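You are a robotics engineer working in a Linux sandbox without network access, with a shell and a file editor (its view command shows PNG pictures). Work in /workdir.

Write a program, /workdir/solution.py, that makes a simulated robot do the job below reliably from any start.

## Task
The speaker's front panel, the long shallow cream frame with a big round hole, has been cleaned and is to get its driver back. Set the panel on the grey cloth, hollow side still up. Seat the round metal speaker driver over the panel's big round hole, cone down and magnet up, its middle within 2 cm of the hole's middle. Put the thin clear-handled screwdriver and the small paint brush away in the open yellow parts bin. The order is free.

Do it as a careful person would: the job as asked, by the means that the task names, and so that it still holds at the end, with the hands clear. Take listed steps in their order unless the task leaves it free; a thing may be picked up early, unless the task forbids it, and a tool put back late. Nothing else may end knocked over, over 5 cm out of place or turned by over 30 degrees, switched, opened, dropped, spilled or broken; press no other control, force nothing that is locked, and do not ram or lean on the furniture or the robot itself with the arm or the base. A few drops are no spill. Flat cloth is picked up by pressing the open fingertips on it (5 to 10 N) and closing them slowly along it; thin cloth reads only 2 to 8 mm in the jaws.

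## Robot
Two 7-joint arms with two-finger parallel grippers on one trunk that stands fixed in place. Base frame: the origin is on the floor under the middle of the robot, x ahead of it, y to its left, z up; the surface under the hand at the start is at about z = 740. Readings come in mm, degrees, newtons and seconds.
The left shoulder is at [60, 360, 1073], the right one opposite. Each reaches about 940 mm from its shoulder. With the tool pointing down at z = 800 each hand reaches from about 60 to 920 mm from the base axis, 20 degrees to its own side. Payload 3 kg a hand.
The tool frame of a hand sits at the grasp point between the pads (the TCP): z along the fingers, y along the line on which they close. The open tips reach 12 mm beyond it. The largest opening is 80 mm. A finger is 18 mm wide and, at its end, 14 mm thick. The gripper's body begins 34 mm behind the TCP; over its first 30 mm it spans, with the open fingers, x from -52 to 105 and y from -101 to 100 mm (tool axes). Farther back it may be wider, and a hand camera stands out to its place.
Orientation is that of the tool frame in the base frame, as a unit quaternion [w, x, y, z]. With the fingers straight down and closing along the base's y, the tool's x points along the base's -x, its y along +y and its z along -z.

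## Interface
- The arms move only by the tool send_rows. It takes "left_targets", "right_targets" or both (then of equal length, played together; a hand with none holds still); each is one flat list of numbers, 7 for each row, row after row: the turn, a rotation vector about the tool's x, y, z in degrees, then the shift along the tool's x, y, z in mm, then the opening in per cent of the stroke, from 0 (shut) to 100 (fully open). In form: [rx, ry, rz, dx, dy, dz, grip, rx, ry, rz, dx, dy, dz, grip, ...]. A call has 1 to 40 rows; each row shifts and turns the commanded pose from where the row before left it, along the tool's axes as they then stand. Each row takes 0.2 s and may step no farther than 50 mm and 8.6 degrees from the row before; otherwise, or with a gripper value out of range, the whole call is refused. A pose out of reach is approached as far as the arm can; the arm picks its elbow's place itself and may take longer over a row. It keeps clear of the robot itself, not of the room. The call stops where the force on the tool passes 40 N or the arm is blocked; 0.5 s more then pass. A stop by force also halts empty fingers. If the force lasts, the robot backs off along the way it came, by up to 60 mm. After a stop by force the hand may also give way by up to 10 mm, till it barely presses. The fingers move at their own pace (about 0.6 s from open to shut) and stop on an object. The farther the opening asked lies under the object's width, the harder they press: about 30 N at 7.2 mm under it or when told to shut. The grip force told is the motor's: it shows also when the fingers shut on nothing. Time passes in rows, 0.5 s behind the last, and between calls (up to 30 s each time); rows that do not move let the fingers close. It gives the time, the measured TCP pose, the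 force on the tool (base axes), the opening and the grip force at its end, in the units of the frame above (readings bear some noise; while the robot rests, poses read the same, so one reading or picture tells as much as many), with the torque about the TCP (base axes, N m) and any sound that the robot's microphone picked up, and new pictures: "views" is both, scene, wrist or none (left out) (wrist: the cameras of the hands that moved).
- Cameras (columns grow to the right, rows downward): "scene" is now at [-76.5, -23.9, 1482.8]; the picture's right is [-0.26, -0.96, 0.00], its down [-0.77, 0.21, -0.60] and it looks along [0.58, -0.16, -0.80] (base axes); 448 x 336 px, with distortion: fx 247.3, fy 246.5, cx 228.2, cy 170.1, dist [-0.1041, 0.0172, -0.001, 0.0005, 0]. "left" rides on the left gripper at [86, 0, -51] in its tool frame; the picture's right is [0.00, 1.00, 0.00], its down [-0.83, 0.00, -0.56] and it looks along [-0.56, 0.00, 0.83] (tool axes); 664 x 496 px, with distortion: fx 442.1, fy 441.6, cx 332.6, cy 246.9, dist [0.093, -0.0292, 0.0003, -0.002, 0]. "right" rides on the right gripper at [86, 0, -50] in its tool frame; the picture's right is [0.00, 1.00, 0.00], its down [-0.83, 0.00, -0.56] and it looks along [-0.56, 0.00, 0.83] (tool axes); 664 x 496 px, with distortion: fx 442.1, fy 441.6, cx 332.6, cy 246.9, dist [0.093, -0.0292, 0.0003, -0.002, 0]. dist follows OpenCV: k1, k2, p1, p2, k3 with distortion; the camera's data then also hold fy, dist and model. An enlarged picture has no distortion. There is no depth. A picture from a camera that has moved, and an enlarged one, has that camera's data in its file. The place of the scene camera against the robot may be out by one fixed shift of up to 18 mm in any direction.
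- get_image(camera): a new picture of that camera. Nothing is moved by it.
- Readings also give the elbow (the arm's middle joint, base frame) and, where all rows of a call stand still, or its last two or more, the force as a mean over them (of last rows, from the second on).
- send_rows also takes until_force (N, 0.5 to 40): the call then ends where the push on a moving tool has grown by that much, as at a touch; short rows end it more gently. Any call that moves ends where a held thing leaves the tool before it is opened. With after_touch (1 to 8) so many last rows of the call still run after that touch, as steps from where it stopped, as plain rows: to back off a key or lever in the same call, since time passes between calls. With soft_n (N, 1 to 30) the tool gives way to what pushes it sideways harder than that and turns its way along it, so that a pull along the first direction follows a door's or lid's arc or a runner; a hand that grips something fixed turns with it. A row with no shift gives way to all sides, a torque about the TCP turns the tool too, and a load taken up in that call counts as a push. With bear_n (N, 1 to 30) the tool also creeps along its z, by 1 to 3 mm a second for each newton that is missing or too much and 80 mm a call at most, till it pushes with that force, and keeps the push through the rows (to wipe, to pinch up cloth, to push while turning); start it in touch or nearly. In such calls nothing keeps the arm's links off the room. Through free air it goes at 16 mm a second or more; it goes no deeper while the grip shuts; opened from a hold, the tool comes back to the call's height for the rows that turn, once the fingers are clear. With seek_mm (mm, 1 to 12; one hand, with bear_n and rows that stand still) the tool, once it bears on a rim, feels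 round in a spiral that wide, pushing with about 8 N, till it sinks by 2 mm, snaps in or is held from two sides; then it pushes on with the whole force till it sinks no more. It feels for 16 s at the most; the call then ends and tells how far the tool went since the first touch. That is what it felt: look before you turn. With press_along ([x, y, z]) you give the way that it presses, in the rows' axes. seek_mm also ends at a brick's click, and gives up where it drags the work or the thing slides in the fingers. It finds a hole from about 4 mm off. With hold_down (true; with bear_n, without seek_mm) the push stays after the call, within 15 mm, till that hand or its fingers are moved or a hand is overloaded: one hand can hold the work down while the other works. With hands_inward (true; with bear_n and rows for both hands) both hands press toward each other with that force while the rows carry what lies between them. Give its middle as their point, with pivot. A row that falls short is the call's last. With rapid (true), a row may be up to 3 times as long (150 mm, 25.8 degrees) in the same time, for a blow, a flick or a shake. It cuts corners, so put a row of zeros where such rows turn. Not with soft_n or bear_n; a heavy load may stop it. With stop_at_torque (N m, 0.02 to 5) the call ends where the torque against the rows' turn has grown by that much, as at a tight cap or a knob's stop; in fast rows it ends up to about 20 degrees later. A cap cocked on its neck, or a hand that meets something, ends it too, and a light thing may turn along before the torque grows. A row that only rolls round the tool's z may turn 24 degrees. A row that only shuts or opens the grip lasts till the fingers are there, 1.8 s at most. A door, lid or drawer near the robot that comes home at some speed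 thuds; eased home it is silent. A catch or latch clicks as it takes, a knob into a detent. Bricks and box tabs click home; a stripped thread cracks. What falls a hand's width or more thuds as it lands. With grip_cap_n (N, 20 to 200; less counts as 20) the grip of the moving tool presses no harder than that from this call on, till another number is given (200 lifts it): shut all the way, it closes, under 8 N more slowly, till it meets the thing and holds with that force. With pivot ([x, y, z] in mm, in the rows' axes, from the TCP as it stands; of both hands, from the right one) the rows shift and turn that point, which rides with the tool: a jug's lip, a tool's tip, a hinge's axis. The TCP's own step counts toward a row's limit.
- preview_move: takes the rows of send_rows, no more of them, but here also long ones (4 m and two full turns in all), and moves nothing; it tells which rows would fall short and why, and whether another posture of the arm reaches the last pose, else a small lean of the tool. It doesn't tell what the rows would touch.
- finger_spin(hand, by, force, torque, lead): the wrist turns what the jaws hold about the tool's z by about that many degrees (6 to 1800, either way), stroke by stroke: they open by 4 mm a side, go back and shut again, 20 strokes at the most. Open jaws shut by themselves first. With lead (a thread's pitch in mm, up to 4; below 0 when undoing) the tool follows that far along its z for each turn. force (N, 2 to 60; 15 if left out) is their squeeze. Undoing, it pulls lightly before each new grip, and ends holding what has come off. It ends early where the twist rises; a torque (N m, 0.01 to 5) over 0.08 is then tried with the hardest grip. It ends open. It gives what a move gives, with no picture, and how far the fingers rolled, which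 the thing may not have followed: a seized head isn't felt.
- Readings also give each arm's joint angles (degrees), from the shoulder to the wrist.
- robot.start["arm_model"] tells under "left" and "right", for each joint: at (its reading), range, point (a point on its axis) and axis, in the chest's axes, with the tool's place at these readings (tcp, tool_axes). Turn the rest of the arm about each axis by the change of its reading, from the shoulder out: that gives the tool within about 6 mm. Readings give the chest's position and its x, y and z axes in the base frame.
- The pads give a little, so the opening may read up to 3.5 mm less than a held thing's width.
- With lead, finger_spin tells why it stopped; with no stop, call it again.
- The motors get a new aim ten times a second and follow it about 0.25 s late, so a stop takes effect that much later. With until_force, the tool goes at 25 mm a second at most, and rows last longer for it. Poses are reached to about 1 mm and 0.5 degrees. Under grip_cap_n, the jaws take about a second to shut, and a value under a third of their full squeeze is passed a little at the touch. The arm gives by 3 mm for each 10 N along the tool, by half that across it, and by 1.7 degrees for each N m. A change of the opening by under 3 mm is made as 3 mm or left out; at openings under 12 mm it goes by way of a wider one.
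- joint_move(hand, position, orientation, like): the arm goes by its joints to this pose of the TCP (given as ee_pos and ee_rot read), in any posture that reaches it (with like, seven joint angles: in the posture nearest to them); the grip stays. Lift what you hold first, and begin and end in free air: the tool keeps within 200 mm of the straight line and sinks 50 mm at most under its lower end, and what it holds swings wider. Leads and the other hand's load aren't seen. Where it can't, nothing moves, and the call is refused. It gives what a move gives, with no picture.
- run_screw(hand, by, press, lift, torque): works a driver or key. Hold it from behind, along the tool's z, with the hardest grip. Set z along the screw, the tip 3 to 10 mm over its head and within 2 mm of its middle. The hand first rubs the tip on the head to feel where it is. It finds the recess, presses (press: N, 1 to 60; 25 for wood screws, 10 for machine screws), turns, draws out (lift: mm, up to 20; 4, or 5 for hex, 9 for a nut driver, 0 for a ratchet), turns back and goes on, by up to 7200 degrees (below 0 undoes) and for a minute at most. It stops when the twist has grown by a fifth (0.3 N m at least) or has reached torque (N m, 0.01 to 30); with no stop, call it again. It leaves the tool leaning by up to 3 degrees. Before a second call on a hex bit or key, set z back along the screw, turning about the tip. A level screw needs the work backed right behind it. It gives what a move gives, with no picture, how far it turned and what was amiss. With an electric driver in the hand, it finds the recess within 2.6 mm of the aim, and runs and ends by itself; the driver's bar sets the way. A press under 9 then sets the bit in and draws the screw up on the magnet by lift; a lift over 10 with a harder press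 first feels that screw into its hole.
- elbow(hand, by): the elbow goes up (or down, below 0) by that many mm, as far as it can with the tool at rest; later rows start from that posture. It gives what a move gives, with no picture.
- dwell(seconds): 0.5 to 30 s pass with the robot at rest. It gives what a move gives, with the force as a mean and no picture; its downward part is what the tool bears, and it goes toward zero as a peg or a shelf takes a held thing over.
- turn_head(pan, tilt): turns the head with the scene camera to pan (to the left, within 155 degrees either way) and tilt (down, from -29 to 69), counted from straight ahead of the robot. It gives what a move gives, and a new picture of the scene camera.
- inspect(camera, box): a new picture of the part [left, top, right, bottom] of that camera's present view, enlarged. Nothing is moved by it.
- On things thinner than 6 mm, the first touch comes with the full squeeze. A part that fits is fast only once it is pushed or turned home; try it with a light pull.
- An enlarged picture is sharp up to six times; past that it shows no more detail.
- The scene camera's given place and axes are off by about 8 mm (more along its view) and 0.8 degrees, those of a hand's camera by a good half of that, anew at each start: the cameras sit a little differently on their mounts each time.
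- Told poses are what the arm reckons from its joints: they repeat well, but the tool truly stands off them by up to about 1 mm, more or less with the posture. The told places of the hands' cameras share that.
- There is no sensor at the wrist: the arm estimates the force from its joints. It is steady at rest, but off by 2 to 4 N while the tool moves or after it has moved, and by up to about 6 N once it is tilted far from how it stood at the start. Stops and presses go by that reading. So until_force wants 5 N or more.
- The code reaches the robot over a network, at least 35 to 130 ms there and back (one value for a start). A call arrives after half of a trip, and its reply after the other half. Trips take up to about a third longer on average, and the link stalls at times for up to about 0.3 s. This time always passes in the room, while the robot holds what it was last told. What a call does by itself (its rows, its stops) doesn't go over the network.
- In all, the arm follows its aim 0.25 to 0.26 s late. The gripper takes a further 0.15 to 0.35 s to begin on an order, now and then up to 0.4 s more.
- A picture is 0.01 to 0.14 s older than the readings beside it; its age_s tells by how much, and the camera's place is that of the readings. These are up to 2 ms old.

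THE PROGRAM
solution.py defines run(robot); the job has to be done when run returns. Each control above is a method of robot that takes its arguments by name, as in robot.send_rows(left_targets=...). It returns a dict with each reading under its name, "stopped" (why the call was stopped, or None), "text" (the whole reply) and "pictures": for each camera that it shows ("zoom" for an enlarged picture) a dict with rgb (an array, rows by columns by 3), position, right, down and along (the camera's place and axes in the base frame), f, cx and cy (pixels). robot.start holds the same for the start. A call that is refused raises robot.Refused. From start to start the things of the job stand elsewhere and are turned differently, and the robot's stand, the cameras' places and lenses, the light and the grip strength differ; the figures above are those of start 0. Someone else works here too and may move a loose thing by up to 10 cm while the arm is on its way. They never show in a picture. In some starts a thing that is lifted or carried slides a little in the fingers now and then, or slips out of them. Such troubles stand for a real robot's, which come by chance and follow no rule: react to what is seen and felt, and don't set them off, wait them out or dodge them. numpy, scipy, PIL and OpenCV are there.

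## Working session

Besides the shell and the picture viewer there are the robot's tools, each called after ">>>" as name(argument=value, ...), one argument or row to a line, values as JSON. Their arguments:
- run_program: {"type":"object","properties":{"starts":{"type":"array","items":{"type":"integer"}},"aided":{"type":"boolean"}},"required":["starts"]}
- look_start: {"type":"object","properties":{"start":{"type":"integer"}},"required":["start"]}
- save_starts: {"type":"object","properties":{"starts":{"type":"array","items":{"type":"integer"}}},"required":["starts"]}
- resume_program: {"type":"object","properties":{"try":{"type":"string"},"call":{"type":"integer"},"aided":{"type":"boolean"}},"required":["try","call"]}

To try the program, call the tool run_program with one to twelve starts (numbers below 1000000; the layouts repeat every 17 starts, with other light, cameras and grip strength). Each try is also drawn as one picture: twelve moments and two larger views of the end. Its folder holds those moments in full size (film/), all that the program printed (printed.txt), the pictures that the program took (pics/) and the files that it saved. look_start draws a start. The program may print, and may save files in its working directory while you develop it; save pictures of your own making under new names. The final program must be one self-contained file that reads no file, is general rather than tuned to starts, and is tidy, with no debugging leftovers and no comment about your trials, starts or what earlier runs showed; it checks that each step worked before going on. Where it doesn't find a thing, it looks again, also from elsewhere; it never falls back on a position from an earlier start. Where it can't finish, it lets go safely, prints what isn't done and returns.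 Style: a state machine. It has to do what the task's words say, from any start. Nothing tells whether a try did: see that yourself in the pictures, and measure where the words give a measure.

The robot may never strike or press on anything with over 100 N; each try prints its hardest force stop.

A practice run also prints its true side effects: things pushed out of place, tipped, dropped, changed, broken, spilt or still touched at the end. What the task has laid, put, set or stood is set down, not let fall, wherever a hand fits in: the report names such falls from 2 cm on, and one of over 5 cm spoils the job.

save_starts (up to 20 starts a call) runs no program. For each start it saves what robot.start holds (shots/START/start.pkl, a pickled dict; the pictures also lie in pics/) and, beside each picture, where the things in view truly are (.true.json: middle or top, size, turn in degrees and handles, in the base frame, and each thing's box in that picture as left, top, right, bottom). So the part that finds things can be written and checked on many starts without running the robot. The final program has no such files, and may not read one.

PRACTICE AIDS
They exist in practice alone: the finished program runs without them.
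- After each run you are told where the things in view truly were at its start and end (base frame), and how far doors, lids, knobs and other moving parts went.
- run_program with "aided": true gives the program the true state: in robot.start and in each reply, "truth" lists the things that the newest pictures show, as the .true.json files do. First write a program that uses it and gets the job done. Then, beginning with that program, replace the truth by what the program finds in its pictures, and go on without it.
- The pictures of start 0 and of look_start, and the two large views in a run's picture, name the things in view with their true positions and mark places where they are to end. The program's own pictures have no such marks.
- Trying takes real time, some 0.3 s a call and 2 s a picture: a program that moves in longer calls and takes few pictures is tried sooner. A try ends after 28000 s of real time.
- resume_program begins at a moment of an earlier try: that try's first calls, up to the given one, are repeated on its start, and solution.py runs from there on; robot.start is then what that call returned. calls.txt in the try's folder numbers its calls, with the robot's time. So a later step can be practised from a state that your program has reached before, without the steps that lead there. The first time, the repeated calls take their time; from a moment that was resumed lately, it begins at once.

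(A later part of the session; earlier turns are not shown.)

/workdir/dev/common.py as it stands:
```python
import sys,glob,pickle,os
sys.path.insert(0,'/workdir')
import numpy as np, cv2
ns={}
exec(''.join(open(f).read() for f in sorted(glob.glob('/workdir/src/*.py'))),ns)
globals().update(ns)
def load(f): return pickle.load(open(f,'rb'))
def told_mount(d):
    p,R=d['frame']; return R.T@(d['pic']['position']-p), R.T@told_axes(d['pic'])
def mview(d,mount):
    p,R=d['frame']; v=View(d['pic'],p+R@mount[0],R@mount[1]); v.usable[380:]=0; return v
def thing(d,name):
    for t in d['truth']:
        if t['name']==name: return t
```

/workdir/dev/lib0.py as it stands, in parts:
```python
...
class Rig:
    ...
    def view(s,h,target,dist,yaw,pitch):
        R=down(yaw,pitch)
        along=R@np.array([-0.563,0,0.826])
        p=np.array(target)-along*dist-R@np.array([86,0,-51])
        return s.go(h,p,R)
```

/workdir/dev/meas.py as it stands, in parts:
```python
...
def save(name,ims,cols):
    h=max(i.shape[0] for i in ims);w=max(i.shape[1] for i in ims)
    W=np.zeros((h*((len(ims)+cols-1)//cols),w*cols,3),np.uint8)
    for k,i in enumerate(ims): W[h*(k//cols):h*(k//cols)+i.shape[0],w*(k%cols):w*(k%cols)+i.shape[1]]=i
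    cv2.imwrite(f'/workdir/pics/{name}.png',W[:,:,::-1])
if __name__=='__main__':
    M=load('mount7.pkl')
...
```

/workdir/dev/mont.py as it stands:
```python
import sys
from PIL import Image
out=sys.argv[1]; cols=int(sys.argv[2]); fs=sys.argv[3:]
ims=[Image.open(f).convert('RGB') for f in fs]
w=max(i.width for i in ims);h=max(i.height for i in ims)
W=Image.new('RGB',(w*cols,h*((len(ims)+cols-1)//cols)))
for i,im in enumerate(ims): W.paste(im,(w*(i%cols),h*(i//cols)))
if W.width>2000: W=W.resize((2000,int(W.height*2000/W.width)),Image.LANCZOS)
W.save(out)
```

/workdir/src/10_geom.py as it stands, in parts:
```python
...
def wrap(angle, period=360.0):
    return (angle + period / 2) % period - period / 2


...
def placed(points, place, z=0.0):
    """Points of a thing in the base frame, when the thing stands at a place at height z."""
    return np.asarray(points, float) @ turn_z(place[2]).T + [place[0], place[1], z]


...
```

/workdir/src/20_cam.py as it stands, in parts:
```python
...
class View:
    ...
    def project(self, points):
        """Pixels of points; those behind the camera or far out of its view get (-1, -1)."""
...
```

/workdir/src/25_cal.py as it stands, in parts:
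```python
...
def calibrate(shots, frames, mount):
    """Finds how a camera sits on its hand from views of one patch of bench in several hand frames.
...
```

>>> run_program(
  starts=[5,9,10,11,12,13,14,15,16],
  aided=true,
)

```text
start 5: the program ran to its end; ended at 74 s after 40 calls; force stops 0; side effects: none; picture: runs/009_start5/film.png
truly, at the start (base frame, mm): speaker front panel middle [425.0, -440.0, 773.0], turned -90.0 degrees; grey cleaning cloth middle [416.0, 41.0, 742.0], its own corners [[297.0, 188.0, 743.0], [288.0, -92.0, 741.0], [529.0, -103.0, 743.0], [537.0, 178.0, 743.0]], 100% lying open; speaker driver middle [444.0, -296.0, 764.0], turned -42.0 degrees; front panel driver seat top [433.0, -440.0, 752.0], turned -90.0 degrees; clear tester screwdriver middle [442.0, -153.0, 745.0], turned 140.0 degrees; yellow parts bin middle [698.0, 6.0, 802.0], turned -68.0 degrees; small paint brush middle [817.0, 240.0, 745.0], turned 126.0 degrees; memory stick cap middle [580.0, -326.0, 746.0], turned -41.0 degrees; black memory stick middle [595.0, -310.0, 746.0], turned -41.0 degrees; yellow charger board middle [580.0, -415.0, 751.0], turned -153.0 degrees; tan tone board middle [626.0, -395.0, 748.0], turned -137.0 degrees; driver screw middle [524.0, -158.0, 742.0], turned 103.0 degrees; black test probe middle [389.0, 280.0, 747.0], turned -83.0 degrees; driver screw middle [541.0, -144.0, 742.0], turned 48.0 degrees; yellow speaker cabinet middle [744.0, -218.0, 797.0], turned -84.0 degrees; driver screw middle [521.0, -126.0, 742.0], turned -77.0 degrees
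truly, at the end (base frame, mm): speaker front panel middle [425.0, -440.0, 773.0], turned -90.0 degrees; grey cleaning cloth middle [416.0, 41.0, 742.0], its own corners [[297.0, 188.0, 743.0], [288.0, -92.0, 741.0], [529.0, -103.0, 743.0], [537.0, 178.0, 743.0]], 100% lying open; speaker driver middle [444.0, -296.0, 764.0], turned -42.0 degrees; front panel driver seat top [433.0, -440.0, 752.0], turned -90.0 degrees; clear tester screwdriver middle [442.0, -153.0, 745.0], turned 140.0 degrees; yellow parts bin middle [698.0, 6.0, 802.0], turned -68.0 degrees; small paint brush middle [817.0, 240.0, 745.0], turned 126.0 degrees; multimeter range dial middle [528.0, 414.0, 771.0], turned to 0.0 degrees (shut 0.0, open 338.0); digital multimeter middle [530.0, 414.0, 754.0], turned -99.0 degrees; red test probe middle [364.0, 423.0, 747.0], turned -52.0 degrees; red test lead middle [355.0, 344.0, 743.0]; yellow charger board middle [580.0, -415.0, 751.0], turned -153.0 degrees; black test probe middle [389.0, 280.0, 747.0], turned -83.0 degrees; black test lead middle [360.0, 318.0, 742.0]; soldering iron middle [414.0, 528.0, 752.0], turned -120.0 degrees; small volume board middle [587.0, -515.0, 748.0], turned -177.0 degrees
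truly, parts that move: tall subwoofer bass knob turns from 0 (shut) to 270 (open) degrees: 0 at the start, 0 to 0 on the way, 0 at the end; multimeter range dial turns from 0 (shut) to 338 (open) degrees: 0 at the start, 0 to 0 on the way, 0 at the end

start 9: the program ran to its end; ended at 72 s after 40 calls; force stops 0; side effects: none; picture: runs/009_start9/film.png
truly, at the start (base frame, mm): speaker front panel middle [475.0, -390.0, 773.0], turned -90.0 degrees; grey cleaning cloth middle [466.0, 91.0, 742.0], its own corners [[347.0, 238.0, 743.0], [338.0, -42.0, 741.0], [579.0, -53.0, 743.0], [587.0, 227.0, 743.0]], 100% lying open; speaker driver middle [481.0, -241.0, 764.0], turned -25.0 degrees; front panel driver seat top [483.0, -390.0, 752.0], turned -90.0 degrees; clear tester screwdriver middle [492.0, -103.0, 745.0], turned 140.0 degrees; yellow parts bin middle [749.0, 58.0, 802.0], turned -164.0 degrees; small paint brush middle [799.0, 349.0, 745.0], turned -160.0 degrees; tall subwoofer bass knob middle [727.0, 569.0, 945.0], turned to 0.0 degrees (shut 0.0, open 270.0); yellow charger board middle [630.0, -366.0, 751.0], turned -153.0 degrees
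truly, at the end (base frame, mm): speaker front panel middle [475.0, -390.0, 773.0], turned -90.0 degrees; grey cleaning cloth middle [466.0, 91.0, 742.0], its own corners [[347.0, 238.0, 743.0], [338.0, -42.0, 741.0], [579.0, -53.0, 743.0], [587.0, 227.0, 743.0]], 100% lying open; speaker driver middle [481.0, -241.0, 764.0], turned -25.0 degrees; front panel driver seat top [483.0, -390.0, 752.0], turned -90.0 degrees; clear tester screwdriver middle [492.0, -103.0, 745.0], turned 140.0 degrees; yellow parts bin middle [749.0, 58.0, 802.0], turned -164.0 degrees; small paint brush middle [799.0, 349.0, 745.0], turned -160.0 degrees; multimeter range dial middle [578.0, 464.0, 771.0], turned to 0.0 degrees (shut 0.0, open 338.0); red test lead middle [406.0, 394.0, 743.0]; black test probe middle [439.0, 330.0, 747.0], turned -83.0 degrees; red test probe middle [414.0, 473.0, 747.0], turned -52.0 degrees; black test lead middle [410.0, 368.0, 742.0]; digital multimeter middle [581.0, 464.0, 754.0], turned -99.0 degrees; soldering iron middle [464.0, 578.0, 752.0], turned -120.0 degrees; small volume board middle [637.0, -465.0, 748.0], turned -177.0 degrees; yellow charger board middle [630.0, -366.0, 751.0], turned -153.0 degrees
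truly, parts that move: tall subwoofer bass knob turns from 0 (shut) to 270 (open) degrees: 0 at the start, 0 to 0 on the way, 0 at the end; multimeter range dial turns from 0 (shut) to 338 (open) degrees: 0 at the start, 0 to 0 on the way, 0 at the end

start 10: the program ran to its end; ended at 73 s after 40 calls; force stops 0; side effects: none; picture: runs/009_start10/film.png
truly, at the start (base frame, mm): speaker front panel middle [425.0, -390.0, 773.0], turned -90.0 degrees; grey cleaning cloth middle [416.0, 91.0, 742.0], its own corners [[297.0, 238.0, 743.0], [288.0, -42.0, 741.0], [529.0, -53.0, 743.0], [537.0, 227.0, 743.0]], 100% lying open; speaker driver middle [433.0, -249.0, 764.0], turned -138.0 degrees; front panel driver seat top [433.0, -390.0, 752.0], turned -90.0 degrees; clear tester screwdriver middle [442.0, -103.0, 745.0], turned 140.0 degrees; yellow parts bin middle [743.0, 55.0, 802.0], turned -7.0 degrees; small paint brush middle [716.0, 395.0, 745.0], turned 107.0 degrees; yellow speaker cabinet middle [744.0, -168.0, 797.0], turned -84.0 degrees; spray trigger middle [885.0, -534.0, 914.0], turned to -0.0 degrees (shut 0.0, open 22.0); yellow charger board middle [580.0, -366.0, 751.0], turned -153.0 degrees; memory stick cap middle [580.0, -276.0, 746.0], turned -41.0 degrees; tan tone board middle [626.0, -345.0, 748.0], turned -137.0 degrees; black memory stick middle [594.0, -260.0, 746.0], turned -41.0 degrees; maroon cover plate middle [635.0, -420.0, 746.0], turned -180.0 degrees
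truly, at the end (base frame, mm): speaker front panel middle [425.0, -390.0, 773.0], turned -90.0 degrees; grey cleaning cloth middle [416.0, 91.0, 742.0], its own corners [[297.0, 238.0, 743.0], [288.0, -42.0, 741.0], [529.0, -53.0, 743.0], [537.0, 227.0, 743.0]], 100% lying open; speaker driver middle [433.0, -249.0, 764.0], turned -138.0 degrees; front panel driver seat top [433.0, -390.0, 752.0], turned -90.0 degrees; clear tester screwdriver middle [442.0, -103.0, 745.0], turned 140.0 degrees; yellow parts bin middle [743.0, 55.0, 802.0], turned -7.0 degrees; small paint brush middle [716.0, 395.0, 745.0], turned 107.0 degrees; tall subwoofer bass knob middle [677.0, 569.0, 945.0], turned to 0.0 degrees (shut 0.0, open 270.0); multimeter range dial middle [528.0, 464.0, 771.0], turned to 0.0 degrees (shut 0.0, open 338.0); digital multimeter middle [531.0, 464.0, 754.0], turned -99.0 degrees; black test probe middle [389.0, 330.0, 747.0], turned -83.0 degrees; red test lead middle [356.0, 394.0, 743.0]; red test probe middle [364.0, 473.0, 747.0], turned -52.0 degrees; black test lead middle [360.0, 368.0, 742.0]; small volume board middle [587.0, -465.0, 748.0], turned -177.0 degrees; yellow charger board middle [580.0, -366.0, 751.0], turned -153.0 degrees
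truly, parts that move: spray trigger turns from 0 (shut) to 22 (open) degrees: -0 at the start, -0 to -0 on the way, -0 at the end; multimeter range dial turns from 0 (shut) to 338 (open) degrees: 0 at the start, 0 to 0 on the way, 0 at the end; tall subwoofer bass knob turns from 0 (shut) to 270 (open) degrees: 0 at the start, 0 to 0 on the way, 0 at the end

start 11: the program ran to its end; ended at 73 s after 40 calls; force stops 0; side effects: none; picture: runs/009_start11/film.png
truly, at the start (base frame, mm): speaker front panel middle [355.0, -353.0, 773.0], turned -86.0 degrees; grey cleaning cloth middle [366.0, 141.0, 742.0], its own corners [[247.0, 288.0, 743.0], [238.0, 8.0, 741.0], [479.0, -3.0, 743.0], [487.0, 277.0, 743.0]], 100% lying open; speaker driver middle [385.0, -211.0, 764.0], turned -172.0 degrees; front panel driver seat top [363.0, -352.0, 752.0], turned -86.0 degrees; clear tester screwdriver middle [392.0, -53.0, 745.0], turned 140.0 degrees; yellow parts bin middle [641.0, 82.0, 802.0], turned -78.0 degrees; small paint brush middle [723.0, 311.0, 745.0], turned 148.0 degrees; spray trigger middle [835.0, -484.0, 914.0], turned to -0.0 degrees (shut 0.0, open 22.0); maroon cover plate middle [585.0, -370.0, 746.0], turned -180.0 degrees; yellow charger board middle [530.0, -316.0, 751.0], turned -153.0 degrees; small volume board middle [537.0, -415.0, 748.0], turned -177.0 degrees; tan tone board middle [576.0, -295.0, 748.0], turned -137.0 degrees; brown amplifier board middle [654.0, -313.0, 746.0], turned -122.0 degrees; brown radio board middle [647.0, -430.0, 746.0], turned -38.0 degrees; copper wire loop middle [527.0, -457.0, 742.0], turned -90.0 degrees; brown board chip middle [572.0, -476.0, 741.0], turned -30.0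 degrees
truly, at the end (base frame, mm): speaker front panel middle [355.0, -353.0, 773.0], turned -86.0 degrees; grey cleaning cloth middle [366.0, 141.0, 742.0], its own corners [[247.0, 288.0, 743.0], [238.0, 8.0, 741.0], [479.0, -3.0, 743.0], [487.0, 277.0, 743.0]], 100% lying open; speaker driver middle [385.0, -211.0, 764.0], turned -172.0 degrees; front panel driver seat top [363.0, -352.0, 752.0], turned -86.0 degrees; clear tester screwdriver middle [392.0, -53.0, 745.0], turned 140.0 degrees; yellow parts bin middle [641.0, 82.0, 802.0], turned -78.0 degrees; small paint brush middle [723.0, 311.0, 745.0], turned 148.0 degrees; tall subwoofer bass knob middle [627.0, 619.0, 945.0], turned to 0.0 degrees (shut 0.0, open 270.0); multimeter range dial middle [478.0, 514.0, 771.0], turned to 0.0 degrees (shut 0.0, open 338.0); dusty relay board middle [510.0, -531.0, 753.0], turned -30.0 degrees; digital multimeter middle [481.0, 514.0, 754.0], turned -99.0 degrees; copper wire loop middle [527.0, -457.0, 742.0], turned -90.0 degrees; small volume board middle [537.0, -415.0, 748.0], turned -177.0 degrees; black test probe middle [339.0, 380.0, 747.0], turned -83.0 degrees; brown board chip middle [572.0, -476.0, 741.0], turned -30.0 degrees; yellow charger board middle [530.0, -316.0, 751.0], turned -153.0 degrees
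truly, parts that move: spray trigger turns from 0 (shut) to 22 (open) degrees: -0 at the start, -0 to -0 on the way, -0 at the end; tall subwoofer bass knob turns from 0 (shut) to 270 (open) degrees: 0 at the start, 0 to 0 on the way, 0 at the end; multimeter range dial turns from 0 (shut) to 338 (open) degrees: 0 at the start, 0 to 0 on the way, 0 at the end

start 12: the program ran to its end; ended at 72 s after 40 calls; force stops 0; side effects: none; picture: runs/009_start12/film.png
truly, at the start (base frame, mm): speaker front panel middle [425.0, -340.0, 773.0], turned -90.0 degrees; grey cleaning cloth middle [416.0, 141.0, 742.0], its own corners [[297.0, 288.0, 743.0], [288.0, 8.0, 741.0], [529.0, -3.0, 743.0], [537.0, 277.0, 743.0]], 100% lying open; speaker driver middle [447.0, -209.0, 764.0], turned 10.0 degrees; front panel driver seat top [433.0, -340.0, 752.0], turned -90.0 degrees; clear tester screwdriver middle [442.0, -53.0, 745.0], turned 140.0 degrees; yellow parts bin middle [621.0, 173.0, 802.0], turned -179.0 degrees; small paint brush middle [722.0, 409.0, 745.0], turned -69.0 degrees; memory stick cap middle [580.0, -226.0, 746.0], turned -41.0 degrees; black memory stick middle [594.0, -210.0, 746.0], turned -41.0 degrees; yellow charger board middle [580.0, -316.0, 751.0], turned -153.0 degrees; yellow speaker cabinet middle [744.0, -118.0, 797.0], turned -84.0 degrees; tan tone board middle [626.0, -295.0, 748.0], turned -137.0 degrees; maroon cover plate middle [635.0, -370.0, 746.0], turned -180.0 degrees; brown amplifier board middle [704.0, -313.0, 746.0], turned -122.0 degrees; driver screw middle [524.0, -58.0, 742.0], turned 103.0 degrees; small volume board middle [587.0, -415.0, 748.0], turned -177.0 degrees
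truly, at the end (base frame, mm): speaker front panel middle [425.0, -340.0, 773.0], turned -90.0 degrees; grey cleaning cloth middle [416.0, 141.0, 742.0], its own corners [[297.0, 288.0, 743.0], [288.0, 8.0, 741.0], [529.0, -3.0, 743.0], [537.0, 277.0, 743.0]], 100% lying open; speaker driver middle [447.0, -209.0, 764.0], turned 10.0 degrees; front panel driver seat top [433.0, -340.0, 752.0], turned -90.0 degrees; clear tester screwdriver middle [442.0, -53.0, 745.0], turned 140.0 degrees; yellow parts bin middle [621.0, 173.0, 802.0], turned -179.0 degrees; small paint brush middle [722.0, 409.0, 745.0], turned -69.0 degrees; tall subwoofer bass knob middle [677.0, 619.0, 945.0], turned to 0.0 degrees (shut 0.0, open 270.0); multimeter range dial middle [528.0, 514.0, 771.0], turned to 0.0 degrees (shut 0.0, open 338.0); black test probe middle [389.0, 380.0, 747.0], turned -83.0 degrees; black test lead middle [360.0, 418.0, 742.0]; red test lead middle [356.0, 444.0, 743.0]; digital multimeter middle [531.0, 514.0, 754.0], turned -99.0 degrees; dusty relay board middle [560.0, -531.0, 753.0], turned -30.0 degrees; copper wire loop middle [577.0, -457.0, 742.0], turned -90.0 degrees; small volume board middle [587.0, -415.0, 748.0], turned -177.0 degrees
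truly, parts that move: tall subwoofer bass knob turns from 0 (shut) to 270 (open) degrees: 0 at the start, 0 to 0 on the way, 0 at the end; multimeter range dial turns from 0 (shut) to 338 (open) degrees: 0 at the start, 0 to 0 on the way, 0 at the end

start 13: the program ran to its end; ended at 72 s after 40 calls; force stops 0; side effects: none; picture: runs/009_start13/film.png
truly, at the start (base frame, mm): speaker front panel middle [425.0, -440.0, 773.0], turned -90.0 degrees; grey cleaning cloth middle [416.0, 41.0, 742.0], its own corners [[297.0, 188.0, 743.0], [288.0, -92.0, 741.0], [529.0, -103.0, 743.0], [537.0, 178.0, 743.0]], 100% lying open; speaker driver middle [415.0, -314.0, 764.0], turned -174.0 degrees; front panel driver seat top [433.0, -440.0, 752.0], turned -90.0 degrees; clear tester screwdriver middle [442.0, -153.0, 745.0], turned 140.0 degrees; yellow parts bin middle [748.0, 121.0, 802.0], turned -106.0 degrees; small paint brush middle [690.0, 327.0, 745.0], turned 74.0 degrees; yellow charger board middle [580.0, -415.0, 751.0], turned -153.0 degrees; memory stick cap middle [580.0, -326.0, 746.0], turned -41.0 degrees; black memory stick middle [595.0, -310.0, 746.0], turned -41.0 degrees; tan tone board middle [626.0, -395.0, 748.0], turned -137.0 degrees; maroon cover plate middle [635.0, -470.0, 746.0], turned -180.0 degrees; small volume board middle [587.0, -515.0, 748.0], turned -177.0 degrees; copper wire loop middle [577.0, -557.0, 742.0], turned -90.0 degrees; brown amplifier board middle [704.0, -412.0, 746.0], turned -122.0 degrees; yellow speaker cabinet middle [744.0, -218.0, 797.0], turned -84.0 degrees
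truly, at the end (base frame, mm): speaker front panel middle [425.0, -440.0, 773.0], turned -90.0 degrees; grey cleaning cloth middle [416.0, 41.0, 742.0], its own corners [[297.0, 188.0, 743.0], [288.0, -92.0, 741.0], [529.0, -103.0, 743.0], [537.0, 178.0, 743.0]], 100% lying open; speaker driver middle [415.0, -314.0, 764.0], turned -174.0 degrees; front panel driver seat top [433.0, -440.0, 752.0], turned -90.0 degrees; clear tester screwdriver middle [442.0, -153.0, 745.0], turned 140.0 degrees; yellow parts bin middle [748.0, 121.0, 802.0], turned -106.0 degrees; small paint brush middle [690.0, 327.0, 745.0], turned 74.0 degrees; tall subwoofer bass knob middle [677.0, 519.0, 945.0], turned to 0.0 degrees (shut 0.0, open 270.0); multimeter range dial middle [528.0, 414.0, 771.0], turned to 0.0 degrees (shut 0.0, open 338.0); digital multimeter middle [530.0, 414.0, 754.0], turned -99.0 degrees; red test probe middle [364.0, 423.0, 747.0], turned -52.0 degrees; red test lead middle [355.0, 344.0, 743.0]; yellow charger board middle [580.0, -415.0, 751.0], turned -153.0 degrees; soldering iron middle [414.0, 528.0, 752.0], turned -120.0 degrees; black test lead middle [360.0, 318.0, 742.0]; black test probe middle [389.0, 280.0, 747.0], turned -83.0 degrees
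truly, parts that move: tall subwoofer bass knob turns from 0 (shut) to 270 (open) degrees: 0 at the start, 0 to 0 on the way, 0 at the end; multimeter range dial turns from 0 (shut) to 338 (open) degrees: 0 at the start, 0 to 0 on the way, 0 at the end

start 14: the program ran to its end; ended at 70 s after 40 calls; force stops 0; side effects: none; picture: runs/009_start14/film.png
truly, at the start (base frame, mm): speaker front panel middle [475.0, -390.0, 773.0], turned -90.0 degrees; grey cleaning cloth middle [466.0, 91.0, 742.0], its own corners [[347.0, 238.0, 743.0], [338.0, -42.0, 741.0], [579.0, -53.0, 743.0], [587.0, 227.0, 743.0]], 100% lying open; speaker driver middle [480.0, -251.0, 764.0], turned 99.0 degrees; front panel driver seat top [483.0, -390.0, 752.0], turned -90.0 degrees; clear tester screwdriver middle [492.0, -103.0, 745.0], turned 140.0 degrees; yellow parts bin middle [785.0, 80.0, 802.0], turned -179.0 degrees; small paint brush middle [770.0, 347.0, 745.0], turned -83.0 degrees; driver screw middle [591.0, -79.0, 742.0], turned 173.0 degrees; driver screw middle [571.0, -76.0, 742.0], turned -77.0 degrees; driver screw middle [591.0, -94.0, 742.0], turned 48.0 degrees; driver screw middle [574.0, -108.0, 742.0], turned 103.0 degrees; yellow charger board middle [630.0, -366.0, 751.0], turned -153.0 degrees; yellow speaker cabinet middle [794.0, -168.0, 797.0], turned -84.0 degrees; memory stick cap middle [630.0, -276.0, 746.0], turned -41.0 degrees; small volume board middle [637.0, -465.0, 748.0], turned -177.0 degrees
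truly, at the end (base frame, mm): speaker front panel middle [475.0, -390.0, 773.0], turned -90.0 degrees; grey cleaning cloth middle [466.0, 91.0, 742.0], its own corners [[347.0, 238.0, 743.0], [338.0, -42.0, 741.0], [579.0, -53.0, 743.0], [587.0, 227.0, 743.0]], 100% lying open; speaker driver middle [480.0, -251.0, 764.0], turned 99.0 degrees; front panel driver seat top [483.0, -390.0, 752.0], turned -90.0 degrees; clear tester screwdriver middle [492.0, -103.0, 745.0], turned 140.0 degrees; yellow parts bin middle [785.0, 80.0, 802.0], turned -179.0 degrees; small paint brush middle [770.0, 347.0, 745.0], turned -83.0 degrees; multimeter range dial middle [578.0, 464.0, 771.0], turned to 0.0 degrees (shut 0.0, open 338.0); red test lead middle [406.0, 394.0, 743.0]; black test probe middle [439.0, 330.0, 747.0], turned -83.0 degrees; red test probe middle [414.0, 473.0, 747.0], turned -52.0 degrees; black test lead middle [410.0, 368.0, 742.0]; digital multimeter middle [581.0, 464.0, 754.0], turned -99.0 degrees; soldering iron middle [464.0, 578.0, 752.0], turned -120.0 degrees; small volume board middle [637.0, -465.0, 748.0], turned -177.0 degrees; copper wire loop middle [627.0, -507.0, 742.0], turned -90.0 degrees
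truly, parts that move: tall subwoofer bass knob turns from 0 (shut) to 270 (open) degrees: 0 at the start, 0 to 0 on the way, 0 at the end; multimeter range dial turns from 0 (shut) to 338 (open) degrees: 0 at the start, 0 to 0 on the way, 0 at the end

start 15: the program ran to its end; ended at 69 s after 40 calls; force stops 0; side effects: none; picture: runs/009_start15/film.png
truly, at the start (base frame, mm): speaker front panel middle [425.0, -340.0, 773.0], turned -90.0 degrees; grey cleaning cloth middle [416.0, 141.0, 742.0], its own corners [[297.0, 288.0, 743.0], [288.0, 8.0, 741.0], [529.0, -3.0, 743.0], [537.0, 278.0, 743.0]], 100% lying open; speaker driver middle [437.0, -166.0, 764.0], turned -139.0 degrees; front panel driver seat top [433.0, -340.0, 752.0], turned -90.0 degrees; clear tester screwdriver middle [442.0, -53.0, 745.0], turned 140.0 degrees; yellow parts bin middle [749.0, 202.0, 802.0], turned 168.0 degrees; small paint brush middle [721.0, 437.0, 745.0], turned -28.0 degrees; yellow charger board middle [580.0, -315.0, 751.0], turned -153.0 degrees; memory stick cap middle [580.0, -226.0, 746.0], turned -41.0 degrees; black memory stick middle [595.0, -210.0, 746.0], turned -41.0 degrees; tan tone board middle [626.0, -295.0, 748.0], turned -137.0 degrees; maroon cover plate middle [635.0, -370.0, 746.0], turned -180.0 degrees; small volume board middle [587.0, -415.0, 748.0], turned -177.0 degrees; brown amplifier board middle [704.0, -312.0, 746.0], turned -122.0 degrees; yellow speaker cabinet middle [744.0, -118.0, 797.0], turned -84.0 degrees; copper wire loop middle [577.0, -457.0, 742.0], turned -90.0 degrees
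truly, at the end (base frame, mm): speaker front panel middle [425.0, -340.0, 773.0], turned -90.0 degrees; grey cleaning cloth middle [416.0, 141.0, 742.0], its own corners [[297.0, 288.0, 743.0], [288.0, 8.0, 741.0], [529.0, -3.0, 743.0], [537.0, 278.0, 743.0]], 100% lying open; speaker driver middle [437.0, -166.0, 764.0], turned -139.0 degrees; front panel driver seat top [433.0, -340.0, 752.0], turned -90.0 degrees; clear tester screwdriver middle [442.0, -53.0, 745.0], turned 140.0 degrees; yellow parts bin middle [749.0, 202.0, 802.0], turned 168.0 degrees; small paint brush middle [721.0, 437.0, 745.0], turned -28.0 degrees; tall subwoofer bass knob middle [677.0, 619.0, 945.0], turned to 0.0 degrees (shut 0.0, open 270.0); multimeter range dial middle [528.0, 514.0, 771.0], turned to 0.0 degrees (shut 0.0, open 338.0); black test probe middle [389.0, 380.0, 747.0], turned -83.0 degrees; black test lead middle [360.0, 418.0, 742.0]; red test lead middle [355.0, 444.0, 743.0]; digital multimeter middle [530.0, 514.0, 754.0], turned -99.0 degrees; dusty relay board middle [560.0, -531.0, 753.0], turned -30.0 degrees; copper wire loop middle [577.0, -457.0, 742.0], turned -90.0 degrees; small volume board middle [587.0, -415.0, 748.0], turned -177.0 degrees
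truly, parts that move: tall subwoofer bass knob turns from 0 (shut) to 270 (open) degrees: 0 at the start, 0 to 0 on the way, 0 at the end; multimeter range dial turns from 0 (shut) to 338 (open) degrees: 0 at the start, 0 to 0 on the way, 0 at the end

start 16: the program ran to its end; ended at 77 s after 40 calls; force stops 0; side effects: none; picture: runs/009_start16/film.png
truly, at the start (base frame, mm): speaker front panel middle [447.0, -369.0, 773.0], turned 94.0 degrees; grey cleaning cloth middle [466.0, 91.0, 742.0], its own corners [[347.0, 238.0, 743.0], [338.0, -42.0, 741.0], [579.0, -53.0, 743.0], [587.0, 228.0, 743.0]], 100% lying open; speaker driver middle [473.0, -230.0, 764.0], turned 89.0 degrees; front panel driver seat top [439.0, -370.0, 752.0], turned 94.0 degrees; clear tester screwdriver middle [492.0, -103.0, 745.0], turned 140.0 degrees; yellow parts bin middle [800.0, 48.0, 802.0], turned 173.0 degrees; small paint brush middle [841.0, 329.0, 745.0], turned 154.0 degrees; memory stick cap middle [630.0, -276.0, 746.0], turned -41.0 degrees; yellow charger board middle [630.0, -365.0, 751.0], turned -153.0 degrees; black memory stick middle [645.0, -260.0, 746.0], turned -41.0 degrees; tall subwoofer bass knob middle [727.0, 569.0, 945.0], turned to 0.0 degrees (shut 0.0, open 270.0); tan tone board middle [676.0, -345.0, 748.0], turned -137.0 degrees; yellow speaker cabinet middle [794.0, -168.0, 797.0], turned -84.0 degrees; maroon cover plate middle [685.0, -420.0, 746.0], turned -180.0 degrees
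truly, at the end (base frame, mm): speaker front panel middle [447.0, -369.0, 773.0], turned 94.0 degrees; grey cleaning cloth middle [466.0, 91.0, 742.0], its own corners [[347.0, 238.0, 743.0], [338.0, -42.0, 741.0], [579.0, -53.0, 743.0], [587.0, 228.0, 743.0]], 100% lying open; speaker driver middle [473.0, -230.0, 764.0], turned 89.0 degrees; front panel driver seat top [439.0, -370.0, 752.0], turned 94.0 degrees; clear tester screwdriver middle [492.0, -103.0, 745.0], turned 140.0 degrees; yellow parts bin middle [800.0, 48.0, 802.0], turned 173.0 degrees; small paint brush middle [841.0, 329.0, 745.0], turned 154.0 degrees; multimeter range dial middle [578.0, 464.0, 771.0], turned to 0.0 degrees (shut 0.0, open 338.0); red test lead middle [405.0, 394.0, 743.0]; black test probe middle [439.0, 330.0, 747.0], turned -83.0 degrees; red test probe middle [414.0, 473.0, 747.0], turned -52.0 degrees; black test lead middle [410.0, 368.0, 742.0]; digital multimeter middle [580.0, 464.0, 754.0], turned -99.0 degrees; soldering iron middle [464.0, 578.0, 752.0], turned -120.0 degrees; small volume board middle [637.0, -465.0, 748.0], turned -177.0 degrees; copper wire loop middle [627.0, -507.0, 742.0], turned -90.0 degrees
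truly, parts that move: tall subwoofer bass knob turns from 0 (shut) to 270 (open) degrees: 0 at the start, 0 to 0 on the way, 0 at the end; multimeter range dial turns from 0 (shut) to 338 (open) degrees: 0 at the start, 0 to 0 on the way, 0 at the end
```

```bash
cd /workdir; mkdir -p data; for s in 0 1 2 3 4 6 7 8; do ln -sfn ../runs/008_start$s data/$s; done; for s in 5 9 10 11 12 13 14 15 16; do ln -sfn ../runs/009_start$s data/$s; done; for s in $(seq 0 16); do echo -n "$s:$(ls data/$s/*.pkl | wc -l) "; done; echo; cat data/*/printed.txt | head; python dev/mont.py pics/a.png 4 data/0/l_scan?.png data/0/r_scan?.png
```

```text
0:19 1:19 2:19 3:19 4:19 5:19 6:19 7:19 8:19 9:19 10:19 11:19 12:19 13:19 14:19 15:19 16:19 
```

View /workdir/pics/a.png

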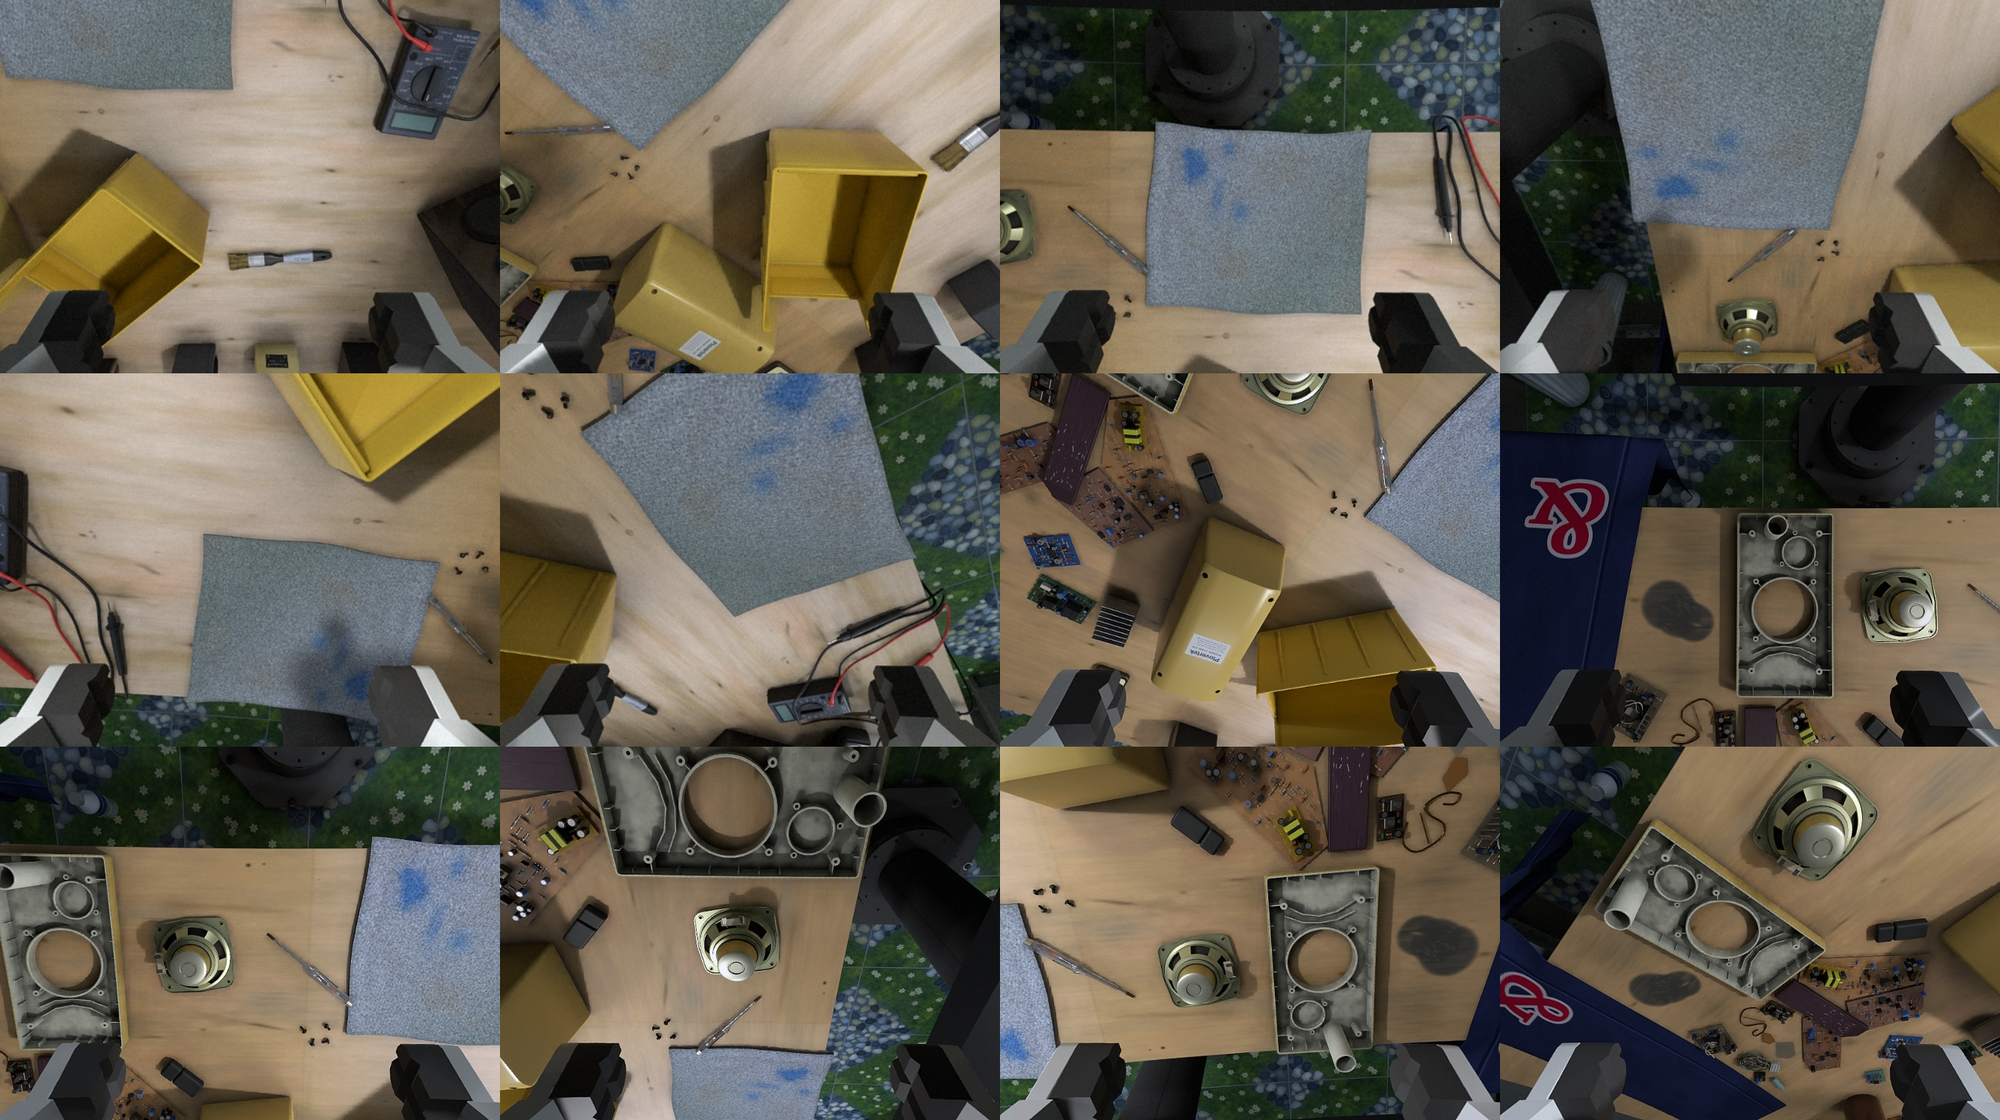

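```bash
cd /workdir/dev; cat > t_cal3.py <<'E'
from common import *
import time
M={}
for s in range(17):
    out=f'{s:2d}'
    for h in 'lr':
        D=[load(f'/workdir/data/{s}/{h}_scan{k}.pkl') for k in range(6)]
        m0=told_mount(D[0]); t=time.time()
        m,z=calibrate([mview(d,m0) for d in D],[d['frame'] for d in D],m0)
        M[s,h]=m
        hist,e=np.histogram(z,np.arange(725,765,1.0))
        out+=f" | {h} d={np.round(m[0]-m0[0],1)} r={Rotation.from_matrix(m0[1].T@m[1]).as_rotvec(degrees=True).round(2)} n={len(z)} z={np.percentile(z,[10,25,50]).round(1)} {time.time()-t:.1f}s"
    print(out)
pickle.dump(M,open('mounts.pkl','wb'))
E
python t_cal3.py; cd ..; python dev/mont.py pics/a.png 6 $(for s in $(seq 0 16); do echo data/$s/l_scan0.png; done)
```

```text
 0 | l d=[ 3.6  2.6 -3. ] r=[-0.17 -0.36 -0.44] n=2088 z=[741.5 742.8 743.6] 1.1s | r d=[-1.3 -3.  -1.6] r=[ 0.65 -0.07 -0.4 ] n=521 z=[740.5 742.3 744. ] 0.7s
 1 | l d=[-8.4 -1.4  9.2] r=[0.35 0.5  0.28] n=2020 z=[742.2 742.9 743.2] 0.8s | r d=[ 3.  -2.8 -6.3] r=[0.39 0.65 0.51] n=759 z=[739.  740.7 743.1] 0.8s
 2 | l d=[ 1.3  3.9 -6. ] r=[ 0.22 -0.01 -0.08] n=1556 z=[741.2 742.1 743.2] 0.7s | r d=[ 2.3 -2.8 -1. ] r=[0.06 0.26 0.07] n=589 z=[739.2 741.1 742.7] 0.6s
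 3 | l d=[2.1 2.5 0.6] r=[0.67 0.05 0.24] n=2871 z=[739.9 740.8 742. ] 0.9s | r d=[-0.7 -6.2 -0.4] r=[ 0.34 -0.16 -0.39] n=544 z=[739.  741.4 743.4] 0.8s
 4 | l d=[4.  3.6 3.3] r=[-0.57 -0.26  0.58] n=2611 z=[739.4 740.5 741.3] 0.8s | r d=[-0.4 -1.1 -6.2] r=[0.57 0.13 0.3 ] n=1254 z=[741.1 743.2 744.3] 0.9s
 5 | l d=[ 0.1  2.3 -7.6] r=[ 0.27 -0.14 -0.19] n=2586 z=[744.1 745.5 745.9] 0.8s | r d=[-1.8  3.2 -7.1] r=[ 0.76 -0.18 -0.07] n=581 z=[738.6 740.9 743. ] 0.9s
 6 | l d=[ 4.1  2.8 -7. ] r=[0.24 0.2  0.16] n=489 z=[740.3 743.7 744.5] 0.9s | r d=[0.1 1.7 1.3] r=[-0.02  0.57 -0.15] n=733 z=[739.1 740.8 742.3] 0.7s
 7 | l d=[-6.4 -1.4 -0.8] r=[ 0.19  0.35 -0.25] n=4861 z=[740.5 741.6 742.5] 1.0s | r d=[-4.6  2.   5. ] r=[ 0.03 -0.22  0.28] n=572 z=[736.6 739.9 741.2] 0.7s
 8 | l d=[ 4.  -2.8  2.9] r=[0.37 0.19 0.48] n=2909 z=[739.9 741.8 742.7] 1.0s | r d=[ 6.7 -2.8 -8.1] r=[ 0.81 -0.39 -0.33] n=637 z=[740.6 742.6 744. ] 1.0s
 9 | l d=[-1.7  5.1 -8.3] r=[ 0.05 -0.06 -0.46] n=1827 z=[740.9 742.4 743. ] 1.1s | r d=[ 3.9  2.1 -5.7] r=[-0.06 -0.13  0.03] n=961 z=[740.2 741.7 743.3] 0.8s
10 | l d=[-5.7 -2.5  7.7] r=[ 0.21  0.15 -0.31] n=2618 z=[740.1 741.4 742.4] 0.8s | r d=[-0.9  1.1  3. ] r=[-0.05  0.4  -0.05] n=989 z=[739.7 741.6 744.2] 0.8s
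11 | l d=[-4.4 -6.  -1.5] r=[ 0.05 -0.   -0.18] n=1853 z=[741.8 742.3 742.9] 0.7s | r d=[-13.5  -1.    1.3] r=[0.08 0.72 0.41] n=598 z=[736.8 740.1 743.3] 0.8s
12 | l d=[-1.9 -1.   3. ] r=[-0.18  0.44 -0.48] n=1666 z=[742.3 743.1 743.7] 0.8s | r d=[-0.2 -5.5 -2.3] r=[-0.06  0.    0.04] n=753 z=[740.1 741.2 743.6] 0.8s
13 | l d=[ 5.7 -1.6 -1.9] r=[-0.22 -0.38  0.23] n=3215 z=[741.5 743.3 744. ] 0.9s | r d=[-1.  -1.8 -2.8] r=[ 0.55 -0.25  0.1 ] n=1369 z=[741.4 742.7 743.4] 0.8s
14 | l d=[ 7.5  1.6 -8.8] r=[0.03 0.23 0.17] n=4952 z=[741.5 742.2 743.1] 1.0s | r d=[-6.  -1.4  4.6] r=[ 0.14  0.27 -0.1 ] n=542 z=[739.3 741.1 743.1] 0.9s
15 | l d=[-3.1  3.5 -0.2] r=[-0.15 -0.36 -0.04] n=2869 z=[742.  742.9 743.5] 0.8s | r d=[ 2.2  0.6 -1. ] r=[0.32 0.48 0.32] n=909 z=[739.1 741.6 744.2] 0.7s
16 | l d=[ 3.2 -4.7 -4.2] r=[ 0.18  0.08 -0.19] n=4788 z=[741.  741.6 742.1] 1.0s | r d=[-1.  -1.3 -0.2] r=[-0.08 -0.25 -0.08] n=631 z=[738.8 740.6 742.7] 0.8s
```

View /workdir/pics/a.png

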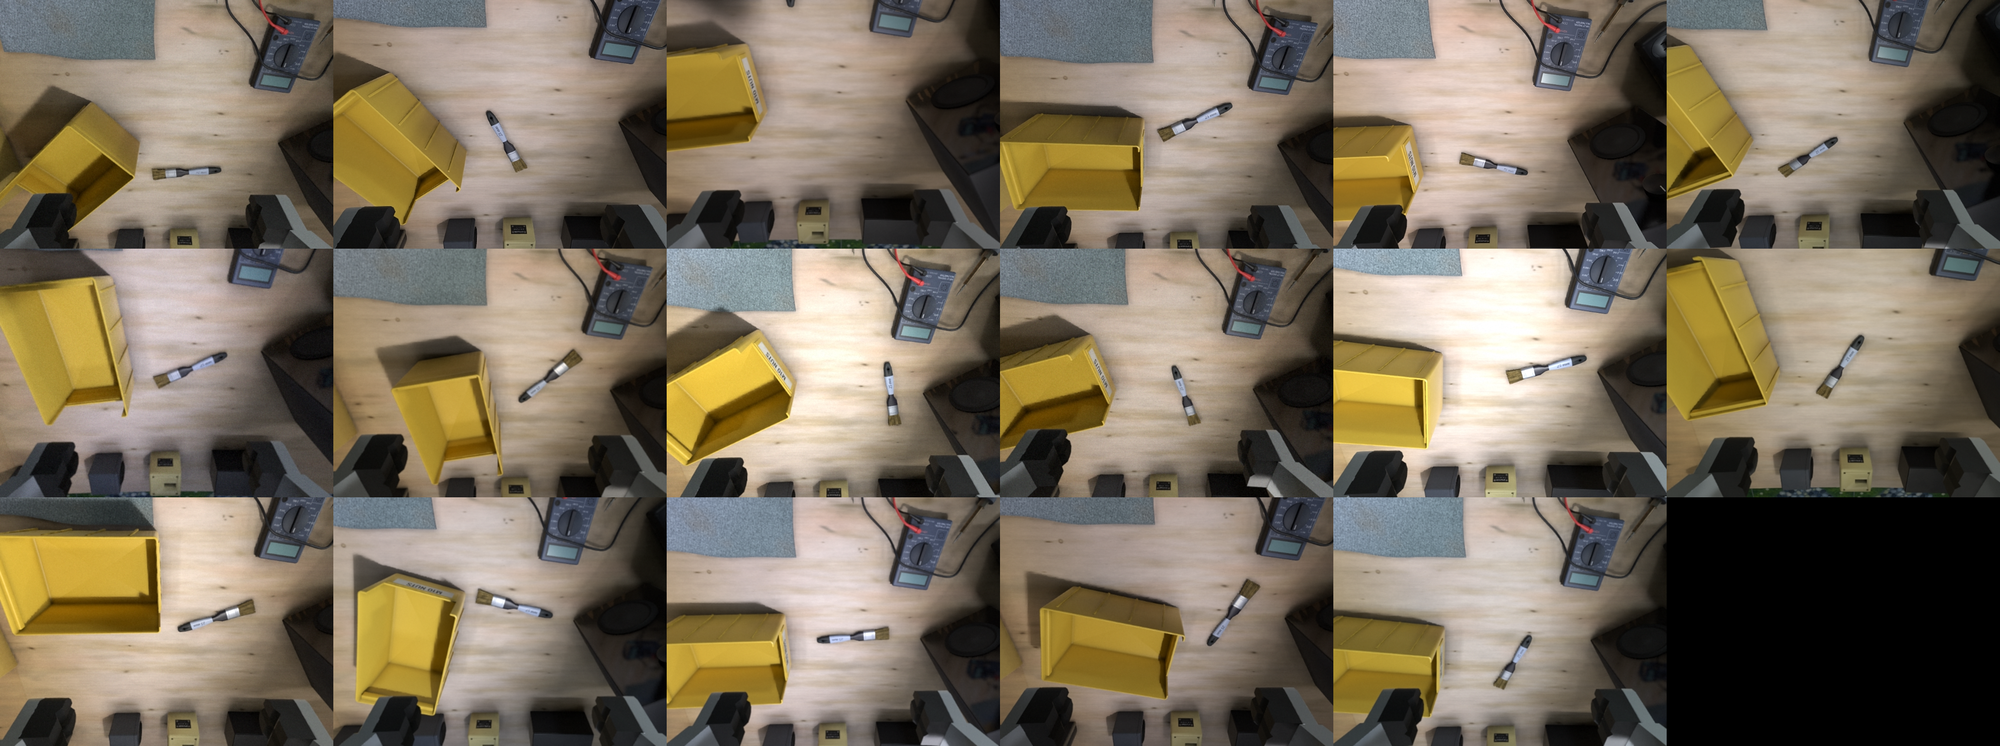

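```bash
cd /workdir/dev; cat >> common.py <<'E'
MOUNTS=load('/workdir/dev/mounts.pkl') if os.path.exists('/workdir/dev/mounts.pkl') else {}
NAMES={'panel':'speaker front panel','driver':'speaker driver','sd':'clear tester screwdriver','bin':'yellow parts bin','brush':'small paint brush','cloth':'grey cleaning cloth','seat':'front panel driver seat','cab':'yellow speaker cabinet'}
def scene(s):
    V={};T={}
    for f in sorted(glob.glob(f'/workdir/data/{s}/[lr]_*.pkl')):
        d=load(f);k=os.path.basename(f)[:-4]
        V[k]=mview(d,MOUNTS[s,k[0]])
        for t in d['truth']: T[t['name']]=t
    P={}
    for k,n in NAMES.items():
        t=T.get(n)
        if t is None: continue
        c=t.get('centre') or t.get('top'); y=t.get('yaw') or 0
        y={'panel':y+90,'sd':y-90,'bin':y-90,'cab':y+90,'seat':y+90}.get(k,y)
        P[k]=np.array([c[0],c[1],wrap(y)],float)
    return V,P,T
E
cat > avg.py <<'E'
from common import *
from meas import save
def rect(view,place,z,xr,yr,s):
    xs=np.arange(xr[0],xr[1],1/s);ys=np.arange(yr[1],yr[0],-1/s)
    X,Y=np.meshgrid(xs,ys)
    px=view.project(placed(np.stack([X,Y,0*X],-1),place,z)).astype(np.float32)
    return cv2.remap(view.rgb,px[...,0],px[...,1],cv2.INTER_CUBIC).astype(np.float32),cv2.remap(view.usable,px[...,0],px[...,1],cv2.INTER_NEAREST).astype(np.float32)
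def grid(im,xr,yr,s,g):
    im=np.clip(im,0,255).astype(np.uint8).copy()
    for x in range(int(np.ceil(xr[0]/g)*g),xr[1],g):
        c=int((x-xr[0])*s); im[::4,c]=(0,255,255); cv2.putText(im,str(x),(c+1,12),0,0.4,(255,0,0),1)
    for y in range(int(np.ceil(yr[0]/g)*g),yr[1],g):
        r=min(int((yr[1]-y)*s),im.shape[0]-1); im[r,::4]=(0,255,255); cv2.putText(im,str(y),(1,r-2),0,0.4,(255,0,0),1)
    return im
def avg(S,obj,keys,z,xr,yr,s,g=20):
    A=0;W=0
    for V,P,T in S:
        for k in keys:
            im,m=rect(V[k],P[obj],740+z,xr,yr,s)
            A=A+im*m[...,None];W=W+m
    return grid(A/np.maximum(W,1)[...,None]*1.2,xr,yr,s,g)
if __name__=='__main__':
    S=[scene(s) for s in range(17)]
    keys=['r_panel0','r_panel1','r_scan1','r_scan4','r_scan5']
    save('a',[avg(S,'panel',keys,z,(-130,130),(-72,72),3.6) for z in (3,12,18,24,30,66)],2)
E
python avg.py
```

```text
(no output)
```

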